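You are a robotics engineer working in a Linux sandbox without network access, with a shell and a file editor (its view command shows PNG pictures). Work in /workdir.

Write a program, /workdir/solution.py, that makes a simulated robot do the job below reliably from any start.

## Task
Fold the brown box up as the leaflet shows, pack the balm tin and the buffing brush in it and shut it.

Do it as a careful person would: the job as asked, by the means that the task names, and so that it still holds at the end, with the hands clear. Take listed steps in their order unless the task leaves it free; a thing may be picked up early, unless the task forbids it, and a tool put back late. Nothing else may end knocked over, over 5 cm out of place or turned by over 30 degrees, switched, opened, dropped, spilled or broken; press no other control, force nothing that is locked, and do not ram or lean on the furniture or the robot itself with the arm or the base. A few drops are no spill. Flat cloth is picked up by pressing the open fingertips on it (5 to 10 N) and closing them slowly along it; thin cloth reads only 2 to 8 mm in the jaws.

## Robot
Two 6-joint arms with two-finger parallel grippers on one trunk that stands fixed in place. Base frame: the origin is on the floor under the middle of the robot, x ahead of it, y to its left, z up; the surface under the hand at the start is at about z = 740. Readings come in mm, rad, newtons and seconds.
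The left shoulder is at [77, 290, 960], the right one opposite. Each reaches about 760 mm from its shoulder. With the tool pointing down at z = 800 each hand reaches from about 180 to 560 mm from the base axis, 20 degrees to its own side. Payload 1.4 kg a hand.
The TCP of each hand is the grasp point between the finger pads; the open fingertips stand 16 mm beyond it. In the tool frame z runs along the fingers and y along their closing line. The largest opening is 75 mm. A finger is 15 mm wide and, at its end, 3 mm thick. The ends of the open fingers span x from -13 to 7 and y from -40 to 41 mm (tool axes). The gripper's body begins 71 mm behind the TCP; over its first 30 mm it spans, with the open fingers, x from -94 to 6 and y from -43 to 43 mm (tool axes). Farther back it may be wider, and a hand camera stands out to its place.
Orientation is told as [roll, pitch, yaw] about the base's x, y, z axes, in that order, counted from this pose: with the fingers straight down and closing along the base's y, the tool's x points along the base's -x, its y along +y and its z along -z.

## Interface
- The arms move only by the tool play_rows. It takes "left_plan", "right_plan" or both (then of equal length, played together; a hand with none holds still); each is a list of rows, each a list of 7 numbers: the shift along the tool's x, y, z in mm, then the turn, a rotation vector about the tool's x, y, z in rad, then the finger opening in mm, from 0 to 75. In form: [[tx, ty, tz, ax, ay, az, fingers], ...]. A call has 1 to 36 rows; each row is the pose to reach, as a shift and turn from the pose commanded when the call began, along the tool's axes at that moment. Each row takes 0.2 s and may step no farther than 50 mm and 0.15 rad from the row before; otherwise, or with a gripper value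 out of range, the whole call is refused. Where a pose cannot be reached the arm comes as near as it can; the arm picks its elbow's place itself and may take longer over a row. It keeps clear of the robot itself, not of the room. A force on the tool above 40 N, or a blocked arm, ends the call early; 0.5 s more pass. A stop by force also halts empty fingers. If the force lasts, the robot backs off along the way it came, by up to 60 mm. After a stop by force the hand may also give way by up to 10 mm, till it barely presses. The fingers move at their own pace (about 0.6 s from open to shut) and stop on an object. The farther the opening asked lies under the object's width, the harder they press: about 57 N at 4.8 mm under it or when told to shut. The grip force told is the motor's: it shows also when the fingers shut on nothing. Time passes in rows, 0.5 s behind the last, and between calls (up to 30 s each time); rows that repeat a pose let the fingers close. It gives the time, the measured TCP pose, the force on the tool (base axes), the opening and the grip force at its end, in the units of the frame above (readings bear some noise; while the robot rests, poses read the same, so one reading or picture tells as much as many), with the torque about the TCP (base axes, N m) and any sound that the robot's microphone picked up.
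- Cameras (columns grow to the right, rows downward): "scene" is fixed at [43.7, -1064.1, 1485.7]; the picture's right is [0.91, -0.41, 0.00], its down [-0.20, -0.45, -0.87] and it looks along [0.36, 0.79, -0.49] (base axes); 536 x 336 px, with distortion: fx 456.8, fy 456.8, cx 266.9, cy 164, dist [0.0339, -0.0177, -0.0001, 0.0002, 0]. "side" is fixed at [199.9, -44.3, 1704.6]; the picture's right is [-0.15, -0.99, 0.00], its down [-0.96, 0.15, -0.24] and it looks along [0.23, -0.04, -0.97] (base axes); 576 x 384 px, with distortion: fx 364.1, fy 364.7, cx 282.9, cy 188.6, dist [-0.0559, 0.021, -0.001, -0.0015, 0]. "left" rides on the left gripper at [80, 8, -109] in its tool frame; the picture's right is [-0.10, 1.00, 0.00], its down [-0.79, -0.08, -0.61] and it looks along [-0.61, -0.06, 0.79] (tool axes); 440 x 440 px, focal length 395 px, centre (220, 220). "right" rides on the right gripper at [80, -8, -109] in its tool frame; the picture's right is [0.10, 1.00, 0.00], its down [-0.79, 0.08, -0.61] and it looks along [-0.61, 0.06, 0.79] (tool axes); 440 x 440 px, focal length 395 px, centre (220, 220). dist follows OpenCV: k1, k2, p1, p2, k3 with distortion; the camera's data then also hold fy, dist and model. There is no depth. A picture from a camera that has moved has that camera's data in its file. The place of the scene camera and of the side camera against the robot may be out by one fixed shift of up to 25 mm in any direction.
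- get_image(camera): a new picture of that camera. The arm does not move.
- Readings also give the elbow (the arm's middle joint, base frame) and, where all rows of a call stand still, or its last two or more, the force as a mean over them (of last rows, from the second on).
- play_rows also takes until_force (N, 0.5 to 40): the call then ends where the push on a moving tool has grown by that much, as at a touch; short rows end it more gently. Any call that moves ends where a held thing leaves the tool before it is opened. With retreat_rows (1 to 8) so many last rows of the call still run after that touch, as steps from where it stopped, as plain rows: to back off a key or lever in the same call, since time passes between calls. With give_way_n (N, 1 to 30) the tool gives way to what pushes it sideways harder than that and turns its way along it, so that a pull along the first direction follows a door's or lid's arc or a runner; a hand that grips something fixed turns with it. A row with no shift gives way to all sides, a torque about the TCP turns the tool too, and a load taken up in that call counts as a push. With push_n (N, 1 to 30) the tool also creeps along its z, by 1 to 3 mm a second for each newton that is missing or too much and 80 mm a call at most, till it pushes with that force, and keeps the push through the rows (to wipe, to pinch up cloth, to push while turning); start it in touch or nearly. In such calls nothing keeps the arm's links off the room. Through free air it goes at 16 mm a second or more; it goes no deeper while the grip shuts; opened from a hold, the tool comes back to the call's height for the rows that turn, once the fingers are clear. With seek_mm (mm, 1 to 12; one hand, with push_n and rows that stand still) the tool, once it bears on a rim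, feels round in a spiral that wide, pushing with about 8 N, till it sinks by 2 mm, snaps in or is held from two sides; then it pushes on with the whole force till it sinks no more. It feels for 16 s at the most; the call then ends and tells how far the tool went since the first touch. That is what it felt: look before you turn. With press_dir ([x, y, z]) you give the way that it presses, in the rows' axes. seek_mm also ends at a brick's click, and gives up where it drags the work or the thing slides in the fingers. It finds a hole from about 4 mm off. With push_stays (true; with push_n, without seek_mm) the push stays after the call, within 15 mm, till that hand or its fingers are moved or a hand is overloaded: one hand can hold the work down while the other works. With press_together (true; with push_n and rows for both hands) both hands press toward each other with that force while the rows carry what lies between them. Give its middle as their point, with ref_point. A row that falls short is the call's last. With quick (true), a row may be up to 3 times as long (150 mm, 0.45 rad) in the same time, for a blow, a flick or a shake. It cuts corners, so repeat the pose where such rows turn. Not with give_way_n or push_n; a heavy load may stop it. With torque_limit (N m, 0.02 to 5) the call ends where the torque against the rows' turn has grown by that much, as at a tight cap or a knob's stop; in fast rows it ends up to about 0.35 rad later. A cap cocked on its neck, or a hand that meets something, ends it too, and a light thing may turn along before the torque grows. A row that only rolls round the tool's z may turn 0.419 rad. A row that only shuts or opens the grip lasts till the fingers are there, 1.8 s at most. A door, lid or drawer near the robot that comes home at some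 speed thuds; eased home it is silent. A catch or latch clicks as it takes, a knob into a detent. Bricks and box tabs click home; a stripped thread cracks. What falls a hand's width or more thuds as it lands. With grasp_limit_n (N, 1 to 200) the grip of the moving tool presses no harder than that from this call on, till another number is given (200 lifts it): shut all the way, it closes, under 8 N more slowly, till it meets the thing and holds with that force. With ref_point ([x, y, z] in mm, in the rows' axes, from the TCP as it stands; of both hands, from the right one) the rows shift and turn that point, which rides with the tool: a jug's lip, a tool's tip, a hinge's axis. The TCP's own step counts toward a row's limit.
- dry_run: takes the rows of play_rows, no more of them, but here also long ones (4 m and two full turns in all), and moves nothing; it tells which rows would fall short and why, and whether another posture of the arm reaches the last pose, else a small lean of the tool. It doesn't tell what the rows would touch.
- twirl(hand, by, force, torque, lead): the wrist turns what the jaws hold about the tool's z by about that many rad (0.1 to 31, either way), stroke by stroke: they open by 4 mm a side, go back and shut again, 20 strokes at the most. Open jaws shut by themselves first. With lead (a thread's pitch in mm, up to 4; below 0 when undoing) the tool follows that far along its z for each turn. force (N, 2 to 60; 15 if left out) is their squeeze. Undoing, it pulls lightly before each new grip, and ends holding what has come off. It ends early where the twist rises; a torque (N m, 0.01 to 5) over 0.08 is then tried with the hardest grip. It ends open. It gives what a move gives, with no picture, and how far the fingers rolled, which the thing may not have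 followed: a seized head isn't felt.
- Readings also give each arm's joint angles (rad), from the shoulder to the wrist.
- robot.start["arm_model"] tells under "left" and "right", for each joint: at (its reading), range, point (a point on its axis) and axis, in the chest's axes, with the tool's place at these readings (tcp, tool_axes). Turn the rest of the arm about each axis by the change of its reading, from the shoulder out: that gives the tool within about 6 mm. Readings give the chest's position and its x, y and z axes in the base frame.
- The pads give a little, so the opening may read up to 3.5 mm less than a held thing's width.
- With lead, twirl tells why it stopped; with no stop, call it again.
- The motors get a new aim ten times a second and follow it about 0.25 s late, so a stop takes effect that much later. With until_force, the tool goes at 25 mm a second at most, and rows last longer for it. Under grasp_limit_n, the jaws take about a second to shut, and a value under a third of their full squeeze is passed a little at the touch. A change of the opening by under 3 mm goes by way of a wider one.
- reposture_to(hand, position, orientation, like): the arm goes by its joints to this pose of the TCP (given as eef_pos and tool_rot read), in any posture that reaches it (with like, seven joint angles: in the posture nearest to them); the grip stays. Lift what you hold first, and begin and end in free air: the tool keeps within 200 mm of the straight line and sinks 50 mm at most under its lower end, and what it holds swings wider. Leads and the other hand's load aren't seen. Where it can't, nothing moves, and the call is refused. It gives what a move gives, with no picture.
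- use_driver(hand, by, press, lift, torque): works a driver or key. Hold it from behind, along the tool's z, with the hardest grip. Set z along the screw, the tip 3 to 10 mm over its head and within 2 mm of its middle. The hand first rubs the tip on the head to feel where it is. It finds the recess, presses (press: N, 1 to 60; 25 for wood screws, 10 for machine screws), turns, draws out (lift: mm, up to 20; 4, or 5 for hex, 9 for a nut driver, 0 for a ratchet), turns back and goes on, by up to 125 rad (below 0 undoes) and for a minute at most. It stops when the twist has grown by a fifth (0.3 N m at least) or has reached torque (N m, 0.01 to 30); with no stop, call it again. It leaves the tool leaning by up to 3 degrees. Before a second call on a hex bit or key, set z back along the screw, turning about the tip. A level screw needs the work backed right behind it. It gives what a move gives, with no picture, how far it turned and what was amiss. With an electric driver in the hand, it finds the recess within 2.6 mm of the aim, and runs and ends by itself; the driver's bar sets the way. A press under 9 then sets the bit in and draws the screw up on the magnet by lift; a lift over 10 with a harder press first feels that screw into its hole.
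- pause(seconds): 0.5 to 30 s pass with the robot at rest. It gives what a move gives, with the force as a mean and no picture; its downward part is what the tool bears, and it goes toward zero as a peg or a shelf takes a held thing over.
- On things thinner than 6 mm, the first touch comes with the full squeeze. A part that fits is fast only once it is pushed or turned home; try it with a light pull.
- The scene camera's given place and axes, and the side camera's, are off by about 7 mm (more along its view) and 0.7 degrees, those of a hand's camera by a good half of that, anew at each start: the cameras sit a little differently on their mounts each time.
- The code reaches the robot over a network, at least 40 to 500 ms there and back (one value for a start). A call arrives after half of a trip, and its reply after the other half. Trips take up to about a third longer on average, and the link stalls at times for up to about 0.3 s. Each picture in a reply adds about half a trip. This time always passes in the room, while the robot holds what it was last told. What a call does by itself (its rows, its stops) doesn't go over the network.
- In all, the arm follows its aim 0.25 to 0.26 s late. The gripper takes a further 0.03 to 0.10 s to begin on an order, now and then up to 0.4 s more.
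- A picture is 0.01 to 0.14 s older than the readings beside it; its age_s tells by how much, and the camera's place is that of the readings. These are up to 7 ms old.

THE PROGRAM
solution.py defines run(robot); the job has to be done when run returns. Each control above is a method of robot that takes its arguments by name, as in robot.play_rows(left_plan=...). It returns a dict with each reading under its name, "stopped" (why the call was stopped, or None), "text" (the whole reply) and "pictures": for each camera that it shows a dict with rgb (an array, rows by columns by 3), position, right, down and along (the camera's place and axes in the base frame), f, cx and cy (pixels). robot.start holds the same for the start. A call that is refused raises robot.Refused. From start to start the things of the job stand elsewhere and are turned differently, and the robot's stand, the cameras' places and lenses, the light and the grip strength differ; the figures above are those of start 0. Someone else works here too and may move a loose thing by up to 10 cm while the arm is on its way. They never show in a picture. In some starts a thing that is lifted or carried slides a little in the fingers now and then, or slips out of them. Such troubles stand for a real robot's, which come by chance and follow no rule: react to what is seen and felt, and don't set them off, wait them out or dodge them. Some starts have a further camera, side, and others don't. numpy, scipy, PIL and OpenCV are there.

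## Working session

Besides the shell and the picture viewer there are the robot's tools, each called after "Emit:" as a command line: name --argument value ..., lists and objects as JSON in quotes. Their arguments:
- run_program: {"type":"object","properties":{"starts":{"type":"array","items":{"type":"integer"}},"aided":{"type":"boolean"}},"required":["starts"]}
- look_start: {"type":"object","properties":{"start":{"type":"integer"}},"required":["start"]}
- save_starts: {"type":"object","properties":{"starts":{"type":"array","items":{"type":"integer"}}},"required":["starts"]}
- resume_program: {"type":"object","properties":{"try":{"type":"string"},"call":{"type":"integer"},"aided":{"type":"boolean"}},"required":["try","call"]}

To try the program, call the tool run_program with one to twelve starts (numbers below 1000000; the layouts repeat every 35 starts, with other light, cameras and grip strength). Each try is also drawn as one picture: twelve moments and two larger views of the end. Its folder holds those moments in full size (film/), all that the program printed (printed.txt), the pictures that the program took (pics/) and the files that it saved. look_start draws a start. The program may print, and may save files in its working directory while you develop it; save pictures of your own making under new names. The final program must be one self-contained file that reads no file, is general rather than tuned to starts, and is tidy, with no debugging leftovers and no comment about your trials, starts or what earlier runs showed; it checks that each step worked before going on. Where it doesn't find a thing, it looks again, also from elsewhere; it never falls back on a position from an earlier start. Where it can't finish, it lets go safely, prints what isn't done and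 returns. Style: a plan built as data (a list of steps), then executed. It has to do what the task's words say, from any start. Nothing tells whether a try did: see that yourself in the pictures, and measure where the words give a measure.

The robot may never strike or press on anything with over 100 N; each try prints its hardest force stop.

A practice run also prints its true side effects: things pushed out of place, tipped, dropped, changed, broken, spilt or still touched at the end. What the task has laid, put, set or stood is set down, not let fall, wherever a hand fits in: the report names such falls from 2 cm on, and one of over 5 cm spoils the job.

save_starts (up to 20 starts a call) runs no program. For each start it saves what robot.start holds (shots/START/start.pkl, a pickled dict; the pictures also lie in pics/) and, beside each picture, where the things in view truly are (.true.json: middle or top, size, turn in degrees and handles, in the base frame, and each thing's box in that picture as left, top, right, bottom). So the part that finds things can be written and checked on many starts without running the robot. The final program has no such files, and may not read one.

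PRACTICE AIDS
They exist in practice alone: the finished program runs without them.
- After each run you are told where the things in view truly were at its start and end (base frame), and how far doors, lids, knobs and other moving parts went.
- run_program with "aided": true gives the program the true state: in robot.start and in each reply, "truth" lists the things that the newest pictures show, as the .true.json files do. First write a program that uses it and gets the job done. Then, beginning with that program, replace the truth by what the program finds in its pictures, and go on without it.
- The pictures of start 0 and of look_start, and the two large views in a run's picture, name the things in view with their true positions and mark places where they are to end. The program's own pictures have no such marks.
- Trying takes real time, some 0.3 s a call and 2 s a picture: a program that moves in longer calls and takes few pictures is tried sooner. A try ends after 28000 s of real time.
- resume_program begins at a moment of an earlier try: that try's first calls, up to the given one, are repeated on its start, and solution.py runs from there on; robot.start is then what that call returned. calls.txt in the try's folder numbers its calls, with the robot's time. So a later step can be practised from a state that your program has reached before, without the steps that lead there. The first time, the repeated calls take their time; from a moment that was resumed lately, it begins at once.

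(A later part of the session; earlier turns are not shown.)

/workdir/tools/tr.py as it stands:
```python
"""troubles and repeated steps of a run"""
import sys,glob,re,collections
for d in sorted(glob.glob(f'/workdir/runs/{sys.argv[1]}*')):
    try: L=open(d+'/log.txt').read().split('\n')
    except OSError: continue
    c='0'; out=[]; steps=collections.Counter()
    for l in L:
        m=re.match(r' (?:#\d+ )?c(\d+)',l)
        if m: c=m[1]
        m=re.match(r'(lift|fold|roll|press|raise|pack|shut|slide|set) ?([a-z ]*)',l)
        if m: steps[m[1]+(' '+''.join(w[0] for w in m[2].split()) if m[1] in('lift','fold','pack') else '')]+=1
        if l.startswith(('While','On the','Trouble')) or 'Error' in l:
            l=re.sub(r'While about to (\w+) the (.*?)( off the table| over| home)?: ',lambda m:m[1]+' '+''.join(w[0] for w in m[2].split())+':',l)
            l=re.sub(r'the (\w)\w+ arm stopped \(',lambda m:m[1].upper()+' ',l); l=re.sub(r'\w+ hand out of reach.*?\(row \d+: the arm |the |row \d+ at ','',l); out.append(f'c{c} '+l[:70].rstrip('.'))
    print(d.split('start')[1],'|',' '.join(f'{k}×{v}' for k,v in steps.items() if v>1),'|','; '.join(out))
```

```bash
cd /workdir && wc -l src/*.py && cat tools/mk.sh && python3 tools/tr.py 091 | cut -c1-220 | head -120
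```

```text
    94 src/a_math.py
   164 src/b_kin.py
   187 src/c_box.py
   226 src/d_arm.py
   242 src/e_moves.py
    59 src/f_room.py
   199 src/g_plan.py
   457 src/h_vision.py
   159 src/i1_work.py
   251 src/i2_look.py
   320 src/i3_job.py
   393 src/j_steps.py
    12 src/k_run.py
  2763 total
#!/bin/bash
cd /workdir; cat src/*.py dev/x.py dev/resume.py dev/$1.py > solution.py; python3 -c "import ast;ast.parse(open('solution.py').read())"
103 | lift ls×2 lift rs×2 slide×10 pack t×2 pack b×2 | c542 pack t:fingers missed tin; c570 pack b:forced drop
109 | lift ls×2 lift rs×3 slide×7 fold lbe×2 lift iw×2 roll×2 lift lw×2 lift rw×2 pack t×2 | c367 roll fw:inner wall did not go down; c631 pack t:fingers missed tin; c661 pack b:forced drop; c677 Trouble('brush is nowher
120 | lift ls×3 slide×11 lift iw×3 pack t×2 | c582 pack t:forced drop
135 | lift rs×2 lift ls×7 set×3 slide×9 lift iw×2 lift rw×3 fold rw×2 pack t×2 | c90 lift ls:finger missed edge of left side; c121 lift ls:finger missed edge of left side; c738 pack t:forced drop; c752 pack t:tin is not 
137 | lift ls×2 slide×10 lift rs×2 set×2 lift iw×2 pack b×2 | c615 pack b:forced drop
63 | lift ls×5 lift rs×3 slide×8 lift iw×3 lift rw×2 fold lw×2 | c71 lift ls:R row 2  at 40 N; c467 lift rw:a place is out of right arm's reach; c517 fold lw:R row 12  at 48 N
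66 | lift rs×2 set×8 slide×10 lift iw×3 roll×2 | c123 fold rs:brush is not where it was; c130 fold rs:brush is not where it was; c144 fold rs:brush is not where it was; c151 fold rs:brush is not where it was; c165 fold r
69 | lift ls×3 lift rs×2 slide×9 roll×2 | c314 roll fw:R row 3  at 46 N; c576 pack b:forced drop; c625 Trouble('brush is nowhere to be seen') [('run', 2872), ('main', 2904),
73 | lift rs×2 lift ls×2 fold ls×2 slide×6 lift iw×2 lift lw×2 pack b×2 | c118 While looking, box cannot be made out any more; c563 pack b:forced drop
88 | lift rs×2 slide×8 lift iw×2 set×4 | c532 Trouble('there is no place on table from which to fold left wing') [('
95 | lift rs×2 slide×8 lift iw×2 fold rw×2 fold f×2 | 
97 | lift rs×2 lift ls×2 slide×6 | c495 pack t:forced drop; c512 Trouble('tin is nowhere to be seen') [('run', 2872), ('main', 2904), (
```

```bash
cd /workdir && cat src/i2_look.py src/i3_job.py
```

```text
# ---------------------------------------------------------------- looking

SURVEY_VIEWS = 10


def spread_out(postures, start, count):
    """So many postures that differ as much as possible, in the order of a short round."""
    weights = vec(1.5, 1.5, 1.5, 1, 1.3, .6)
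    picked = []
    for _ in range(min(count, len(postures))):
        picked.append(postures[np.argmax(norm((postures[:, None] - (picked or [start])) * weights).min(1))])
    order = [start]
    while picked:
        order.append(picked.pop(np.argmin(abs(np.array(picked) - order[-1]).max(1))))
    return order[1:]


class Watcher(Workplace):
    """Finds the things with the scene camera and the cameras on the hands."""

    def __init__(self, robot):
        super().__init__(robot)
        self.scene_twist = np.zeros(6)
        self.hand_views = {}
        for name, arm in self.arms.items():
            view = View(name, robot.start['pictures'].get(name) or self.link.picture(name)).posed(*arm.mount)
            view.hide(tool_balls(name, 75)[:, :3], tool_balls(name, 75)[:, 3])
            self.hand_views[name] = view

    def view(self, camera, picture=None):
        view = View(camera, picture or self.link.picture(camera))
        if camera in self.arms:
            view.q = self.arms[camera].posture_behind(view.position, view.axes)
            view = self.corrected(view)
        elif self.scene_twist is None:
            view.seen[:] = 0
        else:
            view = view.nudged(self.scene_twist)
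        for arm in self.arms.values():
            centres, radii = arm.balls()
            view.hide(centres, radii + (0 if camera == arm.name else 10))
        return view.weigh(self.bench if self.mapped else None, self.loose_items())

    def corrected(self, view):
        """A hand camera's view with the pose that the calibration gives it."""
        arm = self.arms[view.camera]
        return view.posed(*arm.true_camera(view.q, arm.cal))

    def expected_views(self, arm, postures):
        return [self.hand_views[arm.name].posed(*arm.true_camera(q, arm.cal)) for q in postures]

    def outlooks(self, arm, targets, count=2500):
        """Postures, clear of everything, in which the hand's camera looks down at one of the target points."""
        lean, azimuth, roll, distance = self.dice.uniform([0, 0, 0, 270], [.9, 2 * np.pi, 2 * np.pi, 380], (count, 4)).T
        axes = about(2, azimuth) @ about(1, lean) @ about(2, roll) @ HAND_DOWN
        sight = axes @ arm.mount[1] @ unit(vec(0, -.25, 1))
        q = solve(arm.name, self.dice.choice(targets, count) - sight * distance[:, None] - axes @ arm.mount[0], axes)
        q = q[(joint_room(q) > .12) & (q[:, 0] < 1.3) & (q[:, 2] > .8) & (sight[:, 2] < -.65)]
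        return q[(self.clearances(arm, 75, self.other(arm).q)(q)[0] > vec(45, 15, 45)).all(1)]

    def view_from(self, arm, postures):
        """The view from the first of the postures that the hand can get to, in a list; empty if there is none."""
        for q in postures[:4]:
            if self.free_path(arm, q, 75., self.other(arm).q):
                try:
                    self.go(arm, q)
                    return [self.view(arm.name)]
                except Trouble as trouble:
                    print(f'On the way to an outlook, {trouble}.')
        return []

    def overview(self, arm, cells, count):
        """Views from one hand that together show as many of these points as they can."""
        self.park(self.other(arm))
        postures, views = self.outlooks(arm, cells)[:80], []
        expected = self.expected_views(arm, postures)
        shown = np.array([view.at(view.seen, view.project(cells)) * view.scale(cells).clip(0, .8) for view in expected])
        for _ in range(count * bool(expected)):
            order = np.argsort(-shown.sum(1))
            views += self.view_from(arm, postures[order])
            shown = np.maximum(shown - shown[order[0]], 0)
        return views

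    def search_around(self):
        """Views of the whole reach from both hands, and then from the scene camera with the arms out of its way."""
        cells = grid(np.arange(200, 720, 30.), np.arange(-600, 601, 30.), [TABLE]).reshape(-1, 3)
        views = [view for arm in self.arms.values()
                 for view in self.overview(arm, cells[SIDE[arm.name] * cells[:, 1] > -150], 2)]
        for arm in self.arms.values():
            self.park(arm)
        return views + [self.view('scene')]

    def keep_before(self, point):
        """Until the bench is mapped, the hands stay this side of a point."""
        beyond = (CELLS[..., 0] > point[0]) | (CELLS @ unit(point) > norm(point))
        self.bench = Room(np.ones(beyond.shape, bool), ~beyond, beyond)

    def find_blank(self, views):
        for _ in range(3):
            blank = Box((0, 0, 0))
            fits = [Fit(views, best_place(views, box, 20, 8, 10)[0], (30, 30, 10), {},
                        [(10, 10 if view.camera == 'scene' else 40) for view in views]).run((20, 12, 8, 5, 3))
                    for box in likely_places(views, blank, 4)]
            fit = max(fits, key=Fit.merit, default=None)
            if fit and fit.merit() > 70 and fit.convincing(.2):
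                return fit.box()
            views = self.search_around()
        raise Trouble('the flat box is nowhere to be seen')

    def survey(self):
        """Finds the blank, calibrates the cameras and the arms on it, maps the bench and finds the items."""
        self.keep_before(vec(520, 1))
        self.box = self.find_blank([self.view('scene', self.first_picture)])
        for _ in range(4):
            self.keep_before(self.box.place[:2] + 80 * unit(self.box.place[:2]))
            first, views = self.box, []
            for arm in self.arms.values():
                self.park(self.other(arm))
                for q in spread_out(self.outlooks(arm, self.box.to_world(self.box.cloud())), arm.q, SURVEY_VIEWS):
                    views += self.view_from(arm, [q])
            self.park(arm)
            scene = self.view('scene')
            self.box = self.find_blank([scene])
            if norm((self.box.place - first.place)[:2]) < 5 and abs(wrap(self.box.place[2] - first.place[2])) < .03:
                break
        self.calibrate(views, scene)
        views = [self.corrected(view) for view in views] + self.search_around()
        self.map_bench(views)

    def calibrate(self, views, scene):
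        sightings = [Sighting(view, best_place([view], self.box, 60, 8, 10)[0], (14, 9, 5, 3)) for view in views]
        box = calibrate(self.arms, sightings, self.box)
        sightings = [Sighting(self.corrected(view), box, (9, 6, 4, 2)) for view in views]
        box = calibrate(self.arms, sightings, box)
        fingers = [finger for arm in self.arms.values() for finger in find_fingers(arm, views)]
        self.box = calibrate(self.arms, sightings, box, fingers)
        fit = Fit([scene], self.box, [1e-3] * 3, {}, [(14, 12)]).run((35, 25, 14, 8, 4, 3))
        self.scene_twist = fit.twist(0)[:6] if fit.convincing(.15) and fit.merit() > 70 else None

    def map_bench(self, views):
        things = [self.box.to_world(self.box.cloud())]
        self.bench = map_room(views, things)
        self.find_items(views)
        self.bench = map_room(views, things + [item.to_world(item.cloud()) for item in self.loose_items()])
        self.mapped = True

    # ------------------------------------------------------------ keeping track

    def find_items(self, views):
        """Follows the loose items, and looks for those that are lost. An item that is hidden is left where it was."""
        for item in self.items.values():
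            if not item.packed:
                place, match = find_item(views, item, self.box, self.bench, item.place)
                if match > .62:
                    item.place = place
                elif item.place is not None and bare_bench(views, item):
                    item.lose(item.place)

    def search_near(self, point):
        """Views of the table around a point, from the nearer hand and from the scene camera."""
        cells = grid(*(middle + np.arange(-120, 121, 30.) for middle in point), [TABLE]).reshape(-1, 3)
        arm = min(self.arms.values(), key=lambda arm: norm(shoulder(arm.name)[:2] - point))
        return self.overview(arm, cells, 2) + [self.view('scene')]

    def find_lost_items(self):
        for item in self.items.values():
            if item.place is None and item.lost_at is not None:
                self.find_items(self.search_near(item.lost_at))
            for _ in range(3):
                if item.place is None:
                    self.find_items(self.search_around())
            if item.place is None:
                raise Trouble(f'the {item.name} is nowhere to be seen')

    def vantages(self, arm, watched):
        """Postures for looking at the box; first those that show its place and the watched creases best."""
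        postures = self.outlooks(arm, self.box.to_world(self.box.cloud()))[:40]
        room, doubts = self.room(), []
        for view in self.expected_views(arm, postures):
            fit = Fit([view], self.box, (10, 10, 5), dict.fromkeys(watched, 10.), [(1, 3)]).expect(room)
            doubts.append(np.log(fit.doubts()[:fit.own] + .3) @ np.r_[1, 1, 1, [2] * len(watched)])
        return postures[np.argsort(doubts + .3 * abs(postures - arm.q).max(1))]

    @staticmethod
    def fitted(views, box, watched, scanned):
        """The fit of a box that lies about as given. The scanned creases may be at any angle."""
        spreads = [(1.5, 1.5) if view.camera == 'scene' else (1, 3) for view in views]
        box = Fit(views, box, (15, 15, 8), {}, spreads).run((12, 8, 5), watched).box()
        box = scan_creases(views, box, scanned, 150.)
        angles = {name: 10. if name in (*watched, *scanned) else 1.5 for name in CREASES}
        return Fit(views, box, (4, 4, 2), angles, spreads).run((8, 5, 2.5))

    def locate(self, views, watched=(), everywhere=False):
        """The best fit of the box in the views: where it was, or else wherever it has got to."""
        fits = [self.fitted(views, self.box, watched, watched)]
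        if not fits[0].convincing(.06):
            boxes = [best_place(views, self.box.bent(angles), 30, 8, 10)[0] for angles in self.guesses]
            boxes = sorted(boxes, key=lambda box: -covered(views, box))[:4]
            boxes.append(best_place(views, self.box, 120, 32, 15)[0])
            if everywhere:
                boxes += [best_place(views, box, 20, 8, 10)[0] for box in likely_places(views, self.box, 3)]
            fits += [self.fitted(views, box, watched, OUTER_CREASES if everywhere else watched)
                     for box in boxes + [self.box] * everywhere]
        return max(fits, key=lambda fit: fit.merit() + 8 * (fit is fits[0]))

    def look(self, watched=()):
        """Sees where the box and the items are now, and how far the watched creases are bent."""
        arms = sorted(self.arms.values(), key=lambda arm: (arm.name in self.parked,
                                                           norm(shoulder(arm.name) - self.box.origin)))
        views = []
        for attempt, arm in enumerate([arms[0], *arms]):
            self.park(self.other(arm))
            views = views[:-1] + self.view_from(arm, self.vantages(arm, watched)) + [self.view('scene')]
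            fit = self.locate(views, watched, attempt > 0)
            if fit.convincing(.15):
                break
        else:
            if not fit.convincing(.4):
                raise Trouble('the box cannot be made out any more')
        self.set_box(fit.box().relaxed())
        self.guesses = ()
        self.find_items(views)

    def glance_at_box(self, arm):
        """With the hand just before the box: sees that the box is still there, and just where."""
        views = [self.view(arm.name), self.view('scene')]
        fit = self.locate(views)
        if fit.convincing(.25):
            shift = norm((fit.box().to_world(self.box.cloud()) - self.box.to_world(self.box.cloud()))).max()
            self.set_box(self.box.at(fit.box().place))
            if shift > 14:
                raise Trouble('the box has moved')
        return views

    def glance(self, arm):
        """Sees that the items have not come into the way, either."""
        views = self.glance_at_box(arm)
        before = {item: item.origin for item in self.loose_items()}
        self.find_items(views)
        if any(item.place is None or norm(item.origin - origin) > 20 for item, origin in before.items()):
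            raise Trouble('an item has moved')

    def glance_at(self, arm, item):
        """With the hand over an item: sees that the item is still there, and just where."""
        place, match = find_item([self.view(arm.name)], item, self.box, self.bench, item.place, 40)
        if match < .6:
            item.lose(item.place)
            raise Trouble(f'the {item.name} is not where it was')
        item.place = vec(*place[:2], item.place[2] + (0 if item.round else wrap(2 * (place[2] - item.place[2])) / 2))


# ---------------------------------------------------------------- at the box

UPRIGHT = 86.       # degrees: a side that is gripped any more upright is pushed into the way of the lid's wings


class Job(Watcher):
    def follow(self, arm, ways, step=30., **options):
        arm.follow([way.on(self.box) for way in ways], step, **options)

    def approach(self, arm, way):
        """Goes to a waypoint just before the box, and sees from there that the box is where it was."""
        self.travel(arm, way.on(self.box))
        self.glance(arm)

    def approach_holding(self, arm, way, holding):
        """As approach, while the other hand holds the card down."""
        self.bring_both(arm, way, holding.moved(HOVER * UP))
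        self.other(arm).land(holding.on(self.box), HOLD_FORCE)
        self.glance(arm)

    def close_in(self, arm, grip):
        """From before a panel's edge, grips it."""
        _, near, astride = grip.open_ways(self.box)
        self.follow(arm, [near.back(6)], step=8)
        arm.settle()
        arm.track([near.on(self.box), astride.on(self.box)], step=6, most=5)
        self.follow(arm, grip.closing_ways(self.box))
        askew = grip.lowest(self.box) - self.box.bend(grip.name) > 20
        if not CARD - 2.1 < arm.gap < CARD + (3.6 if askew else 2.1):
            self.misses[grip.name] += 1
            raise Trouble(f'the fingers missed the {grip.name}')

    def bend(self, arm, grip, angle):
        now = grip.lowest(self.box)
        self.follow(arm, [grip.way(self.box, a) for a in np.linspace(now, angle, int(abs(angle - now) / 6) + 2)])
        self.box = self.box.bent(creases(grip.name, angle))

    def let_go(self, arm, grip):
        arm.grip(30)
        self.follow(arm, [grip.way(self.box, gap=30., off=40)], step=12)
        arm.settle()

    # ------------------------------------------------------------ carrying the items

    def picking(self, arm, item, grasp):
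        """The score and the turn of the best way to pick an item up. A block turns into line as the fingers shut."""
        turns = np.arange(0, 360, 15) if item.round else vec(0, 12, -12, 24, -24, 34, -34)
        places = item.place + np.outer(np.radians(turns), UP)
        scores = self.reaching(arm, item, grasp, places)
        best = np.argmax(scores - (0 if item.round else .008 * abs(turns)))
        return scores[best], np.radians(turns[best])

    def reaching(self, arm, item, grasp, places):
        """How well a hand gets to its grasp of an item that lies at these places."""
        moves = Moves(arm, [Move(None, [outlook(grasp), grasp.moved(CARRY_HEIGHT * UP), grasp])])
        centres, radii = grasp.balls(arm.name)
        card = cKDTree(self.box.to_world(self.cloud())).query(on_places(places, centres), distance_upper_bound=60)[0]
        return np.minimum(moves.rate(self.room(without=item), places)[0][:, 0], (card - radii).min(1) / 12)

    def pick_up(self, arm, item, grasp):
        askew = UP * self.picking(arm, item, grasp)[1]
        self.travel(arm, outlook(grasp).on(item.at(item.place + askew)))
        self.glance_at(arm, item)
        target = item.at(item.place + askew)
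        if self.reaching(arm, item, grasp, target.place[None])[0] < -.1:
            raise Trouble(f'the {item.name} has moved')
        arm.follow([grasp.moved(45 * UP).on(target)], step=15)
        arm.hover(grasp.moved(32 * UP).on(target))
        arm.follow([grasp.on(target)], step=8)
        arm.grip(0)
        item.lose(item.place)
        if not item.held_by(arm.gap):
            raise Trouble(f'the fingers missed the {item.name}')
        self.carried = arm, item, grasp, target.place
        arm.follow([grasp.moved(CARRY_HEIGHT * UP, 0.).on(target)], step=15, carrying=True)

    def carry_to(self, place):
        arm, item, grasp, _ = self.carried
        above = grasp.moved((CARRY_HEIGHT + CARD) * UP, 0.).on(item.at(place))
        self.travel(arm, above, (item.cloud() - grasp.tip) @ grasp.axes + TIP, carrying=True)

    def set_down(self, place, floor=0.):
        arm, item, grasp, _ = self.carried
        down = grasp.moved(floor * UP, 0.).on(item.at(place))
        arm.hover(down.moved(50 * UP), carrying=True)
        arm.follow([down.moved(8 * UP), down.moved(-UP, force=-3 * UP)], step=6, carrying=True)
        if not item.held_by(arm.gap):
            raise Trouble(f'the {item.name} has slipped out of the fingers')
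        if arm.now().tip[2] > down.tip[2] + 14:
            raise Trouble(f'the {item.name} does not get down')
        item.place, self.carried = place, None
        arm.grip(item.size[1] + 14)
        arm.rise(CARRY_HEIGHT)

    def recover(self):
        """Puts back what a hand still carries, and takes both hands clear."""
        if self.carried:
            arm, item, _, origin = self.carried
            item.lose(arm.now().tip)
            item.tumbled |= not item.held_by(arm.gap)
            try:
                if item.held_by(arm.gap):
                    arm.aim_gap = 0.
                    arm.rise(max(TABLE + CARRY_HEIGHT + 10 - arm.now().tip[2], 1))
                    self.carry_to(origin)
                    self.set_down(origin)
            except Trouble as trouble:
                print(f'While putting the {item.name} back, {trouble}.')
            self.carried = None
        self.free_hands()

    def withdraw(self):
        try:
            self.recover()
            for arm in self.arms.values():
                self.park(arm)
        except Trouble as trouble:
            print(f'While taking the hands away, {trouble}.')

    def work_place(self):
        """Where the hands work best, as far as the table has room there."""
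        depth = self.bench.on_top(CELLS)
        roomy = CELLS[depth >= min(150, depth.max())]
        return roomy[np.argmin(norm(roomy - (400, 0)))]

    def free_places(self, item):
        places = grid(np.arange(200, 760, 30), np.arange(-540, 541, 30), np.radians(np.arange(0, 360, 30))).reshape(-1, 3)
        room, rims = self.room(without=item), on_places(places, item.outline())
        card = cKDTree(self.box.to_world(self.box.cloud())[:, :2])
        return places[(room.on_top(rims).min(1) > 25) & (room.clearance(rims, 0) > 30)
                      & (card.query(rims[..., :2])[0].min(1) > 45)]

    def moving(self, item, places, merits):
        """The action that takes an item to the best of these places that a hand can; None if there is none."""
        options = []
        for arm, (grasp, tilt) in itertools.product(self.arms.values(), grasps(item)) if len(places) else ():
            score = self.picking(arm, item, grasp)[0]
            if score > ENOUGH / 2:
                scores = self.reaching(arm, item, grasp, places)
                values = np.where(scores > ENOUGH, merits + .2 * np.minimum(scores, score) - .002 * tilt, -np.inf)
                options += [(values.max(), arm, grasp, places[np.argmax(values)])] * int(np.isfinite(values.max()))
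        if not options:
            return None
        return functools.partial(self.set_aside, item, *max(options, key=lambda option: option[0])[1:])

    def setting_aside(self):
        """The action that takes the nearest item far from where the hands work best; None if none is in the way."""
        middle = self.work_place()
        for item in sorted(self.loose_items(), key=lambda item: norm(item.place[:2] - middle)):
            places = self.free_places(item)
            places = places[norm(places[:, :2] - middle) > norm(item.place[:2] - middle) + 60]
            action = self.moving(item, places, np.minimum(norm(places[:, :2] - middle), 380) / 400)
            if action:
                return action
        return None

    def handiness(self, item, places):
        """How well either hand can take an item at these places from above."""
        turns = np.radians(np.arange(0, 360, 60) if item.round else [0])
        return np.max([self.reaching(arm, item, grasp, places + spin * UP) for spin in turns
                       for arm in self.arms.values() for grasp, tilt in grasps(item) if tilt <= 15], 0)

    def fetching(self, item):
        """The action that brings an item near, if only a leaning hand gets to it."""
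        if self.handiness(item, item.place[None])[0] > ENOUGH:
            return None
        places = self.free_places(item)
        return self.moving(item, places, self.handiness(item, places) - norm(places[:, :2] - self.work_place()) / 600)

    def set_aside(self, item, arm, grasp, place):
        self.park(self.other(arm))
        self.pick_up(arm, item, grasp)
        self.carry_to(place)
        self.set_down(place)

    # ------------------------------------------------------------ bringing the box within reach

    def handles(self):
        """The grips by which the box can be slid: the arm, its move with the box in hand, and the moves that take it."""
        for name, arm in itertools.product(SIDES, self.arms.values()):
            if self.box.bend(name) < LIFTED:
                continue
            upright = self.box if self.box.bend(name) > 70 else self.box.bent({name: 90})
            cloud = self.cloud(without=[name])
            for pitch in (0, 22, -22, 42, -42):
                grips = edge_grips(self.box, name, [pitch], [0])
                for alike in grips[:len(grips) // 2], grips[len(grips) // 2:]:
                    keys = alike[0].open_ways(upright)[::2]
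                    takes = clear_moves(arm.name, [Move(grip, grip.open_ways(self.box)[::2] + keys, grip.cost)
                                                   for grip in alike], cloud)
                    if takes:
                        yield arm, Move(alike[0], keys), takes

    def footholds(self, room):
        """As handles, for fingers that press on the card and drag it along."""
        for arm in self.arms.values():
            moves = holding_moves(self, arm, BASE_SPOTS[:3] + LID_SPOTS[:1], [self.box])
            moves = [Move(move.how, move.keys, move.cost + 1, move.feet) for move in moves]
            scores = Moves(arm, moves).rate(room, self.box.place[None])[0][0] if moves else np.zeros(0)
            for number in self.dice.permutation(np.flatnonzero(scores > .6))[:6]:
                yield arm, moves[number], [moves[number]]

    def destination(self, routes, room, chains, least):
        """Of the places that the box can be slid to, a near one that suits a next step, and those after it."""
        spots = np.flatnonzero(np.isfinite(routes.costs) & (routes.fit > min(8, routes.fit.max() - 10)))
        spots = self.dice.permutation(spots[spots != routes.start])[:2400]
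        spots = spots[np.argsort(routes.costs[spots])]
        steps = [step for chain in chains for step in chain]
        teams = {step: step.teams(self) for step in steps}
        merits = np.full(len(spots), -np.inf)
        for first in (chain[0] for chain in chains):
            for part in np.array_split(np.arange(len(spots)), len(spots) // 150 + 1):
                choices = best_choices(teams[first], room, routes.places[spots[part]])
                merits[part] = [choice.value if choice.score > least else -np.inf for choice in choices]
                if (merits > .75).sum() > 60:
                    break
            if np.isfinite(merits).any():
                break
        else:
            return None
        merits -= routes.costs[spots] / 4000
        few = np.argsort(-merits)[:80]
        for step in steps:
            if step is not first:
                merits[few] += [.4 * max(choice.value, 0)
                                for choice in best_choices(teams[step], room, routes.places[spots[few]])]
        return spots[few[np.argmax(merits[few])]]

    def sliding(self, chains, dragging=False, least=1.5 * ENOUGH):
        """The action that slides the box, with one hold, towards a place that suits the steps; None if there is none."""
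        room = self.room()
        routes = Routes(room, self.box, [*self.handles(), *(self.footholds(room) if dragging else ())])
        goal = self.destination(routes, room, chains, least)
        if goal is None:
            return None
        arm, hold, places = routes.first_leg(goal)
        return functools.partial(self.slide if isinstance(hold, Grip) else self.drag, arm, hold, places)

    def drag(self, arm, way, places):
        self.park(self.other(arm))
        self.approach(arm, way.moved(HOVER * UP))
        arm.land(way.on(self.box), DRAG_FORCE)
        pull = DRAG_FORCE * (.45 * unit((places[-1] - places[0]) * vec(1, 1, 0)) - .5 * UP)
        arm.follow([way.on(self.box.at(place)).moved(force=pull) for place in places[1:]], step=10,
                   **arm.downward(DRAG_FORCE))
        self.set_box(self.box.at(self.box.place + (arm.now().tip - way.on(self.box).tip) * vec(1, 1, 0)))
        arm.rise(HOVER)

    def slide(self, arm, grip, places):
        self.park(self.other(arm))
        self.box = self.box.bent({grip.name: min(self.box.bend(grip.name), UPRIGHT)})
        self.approach(arm, grip.open_ways(self.box)[0])
        self.close_in(arm, grip)
        resting = self.box.bend(grip.name)
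        if resting <= 70:
            self.bend(arm, grip, 90)
        way = grip.way(self.box)
        places[0] = self.box.place
        arm.follow([way.on(self.box.at(place)) for place in places], step=16, carrying=True)
        self.set_box(self.box.at(places[-1]))
        self.let_go(arm, grip)
        self.box = self.box.bent({grip.name: max(resting, rest_after(85))})

    # ------------------------------------------------------------ working through the plan

    def complete(self, chains):
        """Does the chains of steps, each in its own order, and looks after every action."""
        tries, shifts = collections.Counter(), 0
        while True:
            self.find_lost_items()
            for item in self.loose_items():     # one that has fallen into the box is set down anew, if it can be
                item.packed = self.box.holds(item) and self.handiness(item, item.place[None])[0] <= ENOUGH
            pending = [steps for steps in ([step for step in chain if not step.done(self)] for chain in chains)
                       if steps]
            if not pending:
                return
            options = [(best_choices(chain[0].teams(self), self.room(), self.box.place[None], 8)[0], chain[0])
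                       for chain in pending]
            choice, step = max(options, key=lambda option: option[0].value)
            shift = None
            if choice.score <= ENOUGH:
                shift = (step.preparation(self) or self.sliding(pending) or self.setting_aside()
                         or self.sliding(pending, True) or self.sliding(pending, True, max(choice.score, 0) + .1))
            elif choice.value < step.picky and shifts < 2:
                shift = self.sliding(pending)
            shifts = shifts + 1 if shift else 0
            tries[step] += not shift
            if tries[step] > step.tries or shifts > 10:
                raise Trouble(f'it did not manage to {step.title}')
            if not shift and choice.score <= 0:
                raise Trouble(f'there is no place on the table from which to {step.title}')
            try:
                shift() if shift else self.perform(step, choice)
                self.failures = 0
            except Trouble as trouble:
                self.failures += 1
                print(f'While about to {step.title}: {trouble}.')
                self.recover()
            self.take_stock([name for name in SIDES if 0 < self.box.bend(name) <= 70] if shift else step.watched)

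    def perform(self, step, choice):
        self.park(self.other(choice.arm))
        try:
            step.run(self, choice.arm, choice.move.how, *(aid.how for aid in choice.aids))
        finally:
            self.guesses = step.outcomes(self)
        if self.guesses:
            self.free_hands()
        self.busy.clear()

    def take_stock(self, watched):
        """Looks at the result of an action; with the hands higher up, if they can't get anywhere from where they are."""
        for height in (120, 200):
            try:
                return self.look(watched)
            except Trouble as trouble:
                print(f'While looking, {trouble}.')
                self.free_hands(height)
        self.look(watched)
```

```bash
cd /workdir && cat dev/sim.py | head -150
```

```text
"""kinematic dry run of the plan: perfect arms, the box does what the steps expect"""
import sys,pickle,glob
exec(''.join(open(f).read() for f in sorted(glob.glob('/workdir/src/*.py'))+['/workdir/dev/x.py']))
import builtins
LAY=pickle.load(open('/workdir/dev/layouts.pkl','rb')); ROOMS=pickle.load(open('/workdir/dev/rooms.pkl','rb'))
class Fake:
    class Refused(Exception): pass
    def __init__(s,n):
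        s.start=pickle.load(open(f'/workdir/shots/{n}/start.pkl','rb')); s.r=dict(s.start); s.r['stopped']=None; s.r['text']=''; s.n=0; s.job=None
    def pause(s,seconds): s.n+=1; s.r['time']+=seconds; return s.r
    def play_rows(s,**k):
        s.n+=1
        for h in SIDE:
            if h+'_plan' in k:
                P=np.array(k[h+'_plan']); p=np.array(s.r[h+'_eef_pos']); R=Rotation.from_euler('xyz',s.r[h+'_tool_rot']).as_matrix()@HAND_DOWN
                pp=p+P[:,:3]@R.T; RR=R@turn(P[:,3:6]); q=solve(h,pp,RR)
                if joint_room(q).min()<-.02: print('   ROW OUT OF RANGE',h,joint_room(q).min().round(2))
                s.r[h+'_joint angles']=np.insert(q[-1],2,0); s.r[h+'_eef_pos']=pp[-1]; s.r[h+'_tool_rot']=Rotation.from_matrix(RR[-1]@HAND_DOWN.T).as_euler('xyz'); g=P[-1,6]; old=s.r[h+'_finger_gap']
                s.r[h+'_finger_gap']=g if g>0 else 62 if (k.get('grasp_limit_n') in(12,18) and ('push_n' in k)) or (old==62 and 'push_n' in k) else s.packing or 2.; s.r['time']+=.2*len(P)+.6
        return s.r
_press=ClickTabs.press
def _p(job,arm,way): _press(job,arm,way); job.link.clicks=2
ClickTabs.press=staticmethod(_p)
class S(Job):
    def look(s,watched=()):
        s.link.robot.packing=False; s.guesses=()
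        print(f'  look t{s.link.reply["time"]:.0f} c{time.process_time()-s.t0:.0f}',show(s.box))
    def glance(s,arm): pass
    def glance_at(s,arm,item): s.link.robot.packing=item.size[1]
    def see_packed(s,*a): pass
    def glance_at_box(s,arm): pass
    def recover(s):
        if 'each other' not in _LOG[-1]: raise SystemError(_LOG[-1])
def sim(n,stages=range(9),angles=None):
    f=Fake(n); f.packing=False; j=S(f); xe,yl,c,yaw,tin,br,by=LAY[n]; j.t0=time.process_time()
    j.bench=Room(*ROOMS[n]); j.mapped=True; j.box=Box((*c[:2],np.radians(yaw)),angles); j.items['tin'].place=vec(*tin[:2],0); j.items['brush'].place=vec(*br[:2],np.radians(by))
    _LOG.clear(); ok='ok'
    if stages:
        for a in j.arms.values(): j.park(a)
    try:
        for k,(title,chains) in enumerate(PLAN):
            if k in stages: j.complete(chains)
    except (Trouble,SystemError) as e: ok=str(e); pickle.dump((j.box.place,j.box.angles,{k:(i.place,i.packed) for k,i in j.items.items()}),open(f'/tmp/fail{n}.pkl','wb'))
    return j,ok
def load(n):
    j,_=sim(n,()); p,a,it=pickle.load(open(f'/tmp/fail{n}.pkl','rb')); j.box=Box(p,a)
    for k,(pl,pk) in it.items(): j.items[k].place,j.items[k].packed=pl,pk
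    return j
def fromrun(run,k=-1):
    n=int(run.split('start')[1]); j,_=sim(n%35,()); T=pickle.load(open(f'/workdir/runs/{run}/store.pkl','rb')); r=[r for r in T['records'] if r['kind']=='look' and (k<0 or r['call']<k)][-1]
    j.bench=Room(*T['room']); j.box=Box(*r['got'][1:]); j.link.clicks=r['after'][4]
    for h,a in j.arms.items(): a.cal=T['cal'][h]
    for nm,(_,p,pk) in r['after'][2].items(): j.items[nm].place,j.items[nm].packed=p,pk
    return j
def plot(j,extra=None):
    im=np.zeros((400,500,3),np.uint8); P=lambda p:(int(250-p[1]*.4),int(390-p[0]*.4)); r=j.room()
    for m,c in((r.top,(60,90,40)),(r.low,(0,0,160)),(r.tall,(200,200,200))):
        for p in CELLS[m]: cv2.circle(im,P(p),2,c,-1)
    for p in j.box.to_world(j.box.cloud()): cv2.circle(im,P(p),1,(90,170,220),-1)
    for h in SIDE: cv2.circle(im,P(shoulder(h)),12,(255,255,255),1); cv2.circle(im,P(shoulder(h)),192,(90,90,90),1)
    for p in extra if extra is not None else (): cv2.circle(im,P(p),1,(255,255,0),-1)
    return im
if __name__=='__main__':
    for n in map(int,[a for a in sys.argv[1:] if a!='-v']):
        j,ok=sim(n); open(f'/tmp/sim{n}.txt','w').write('\n'.join(_LOG))
        if '-v' in sys.argv: builtins.print('\n'.join(_LOG))
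        builtins.print(n,ok,'slides',sum(l.startswith('slide') for l in _LOG),'asides',sum(l.startswith('set the') for l in _LOG),show(j.box)[:18],'calls',j.link.robot.n,'cpu',round(time.process_time()-j.t0),flush=True)
```

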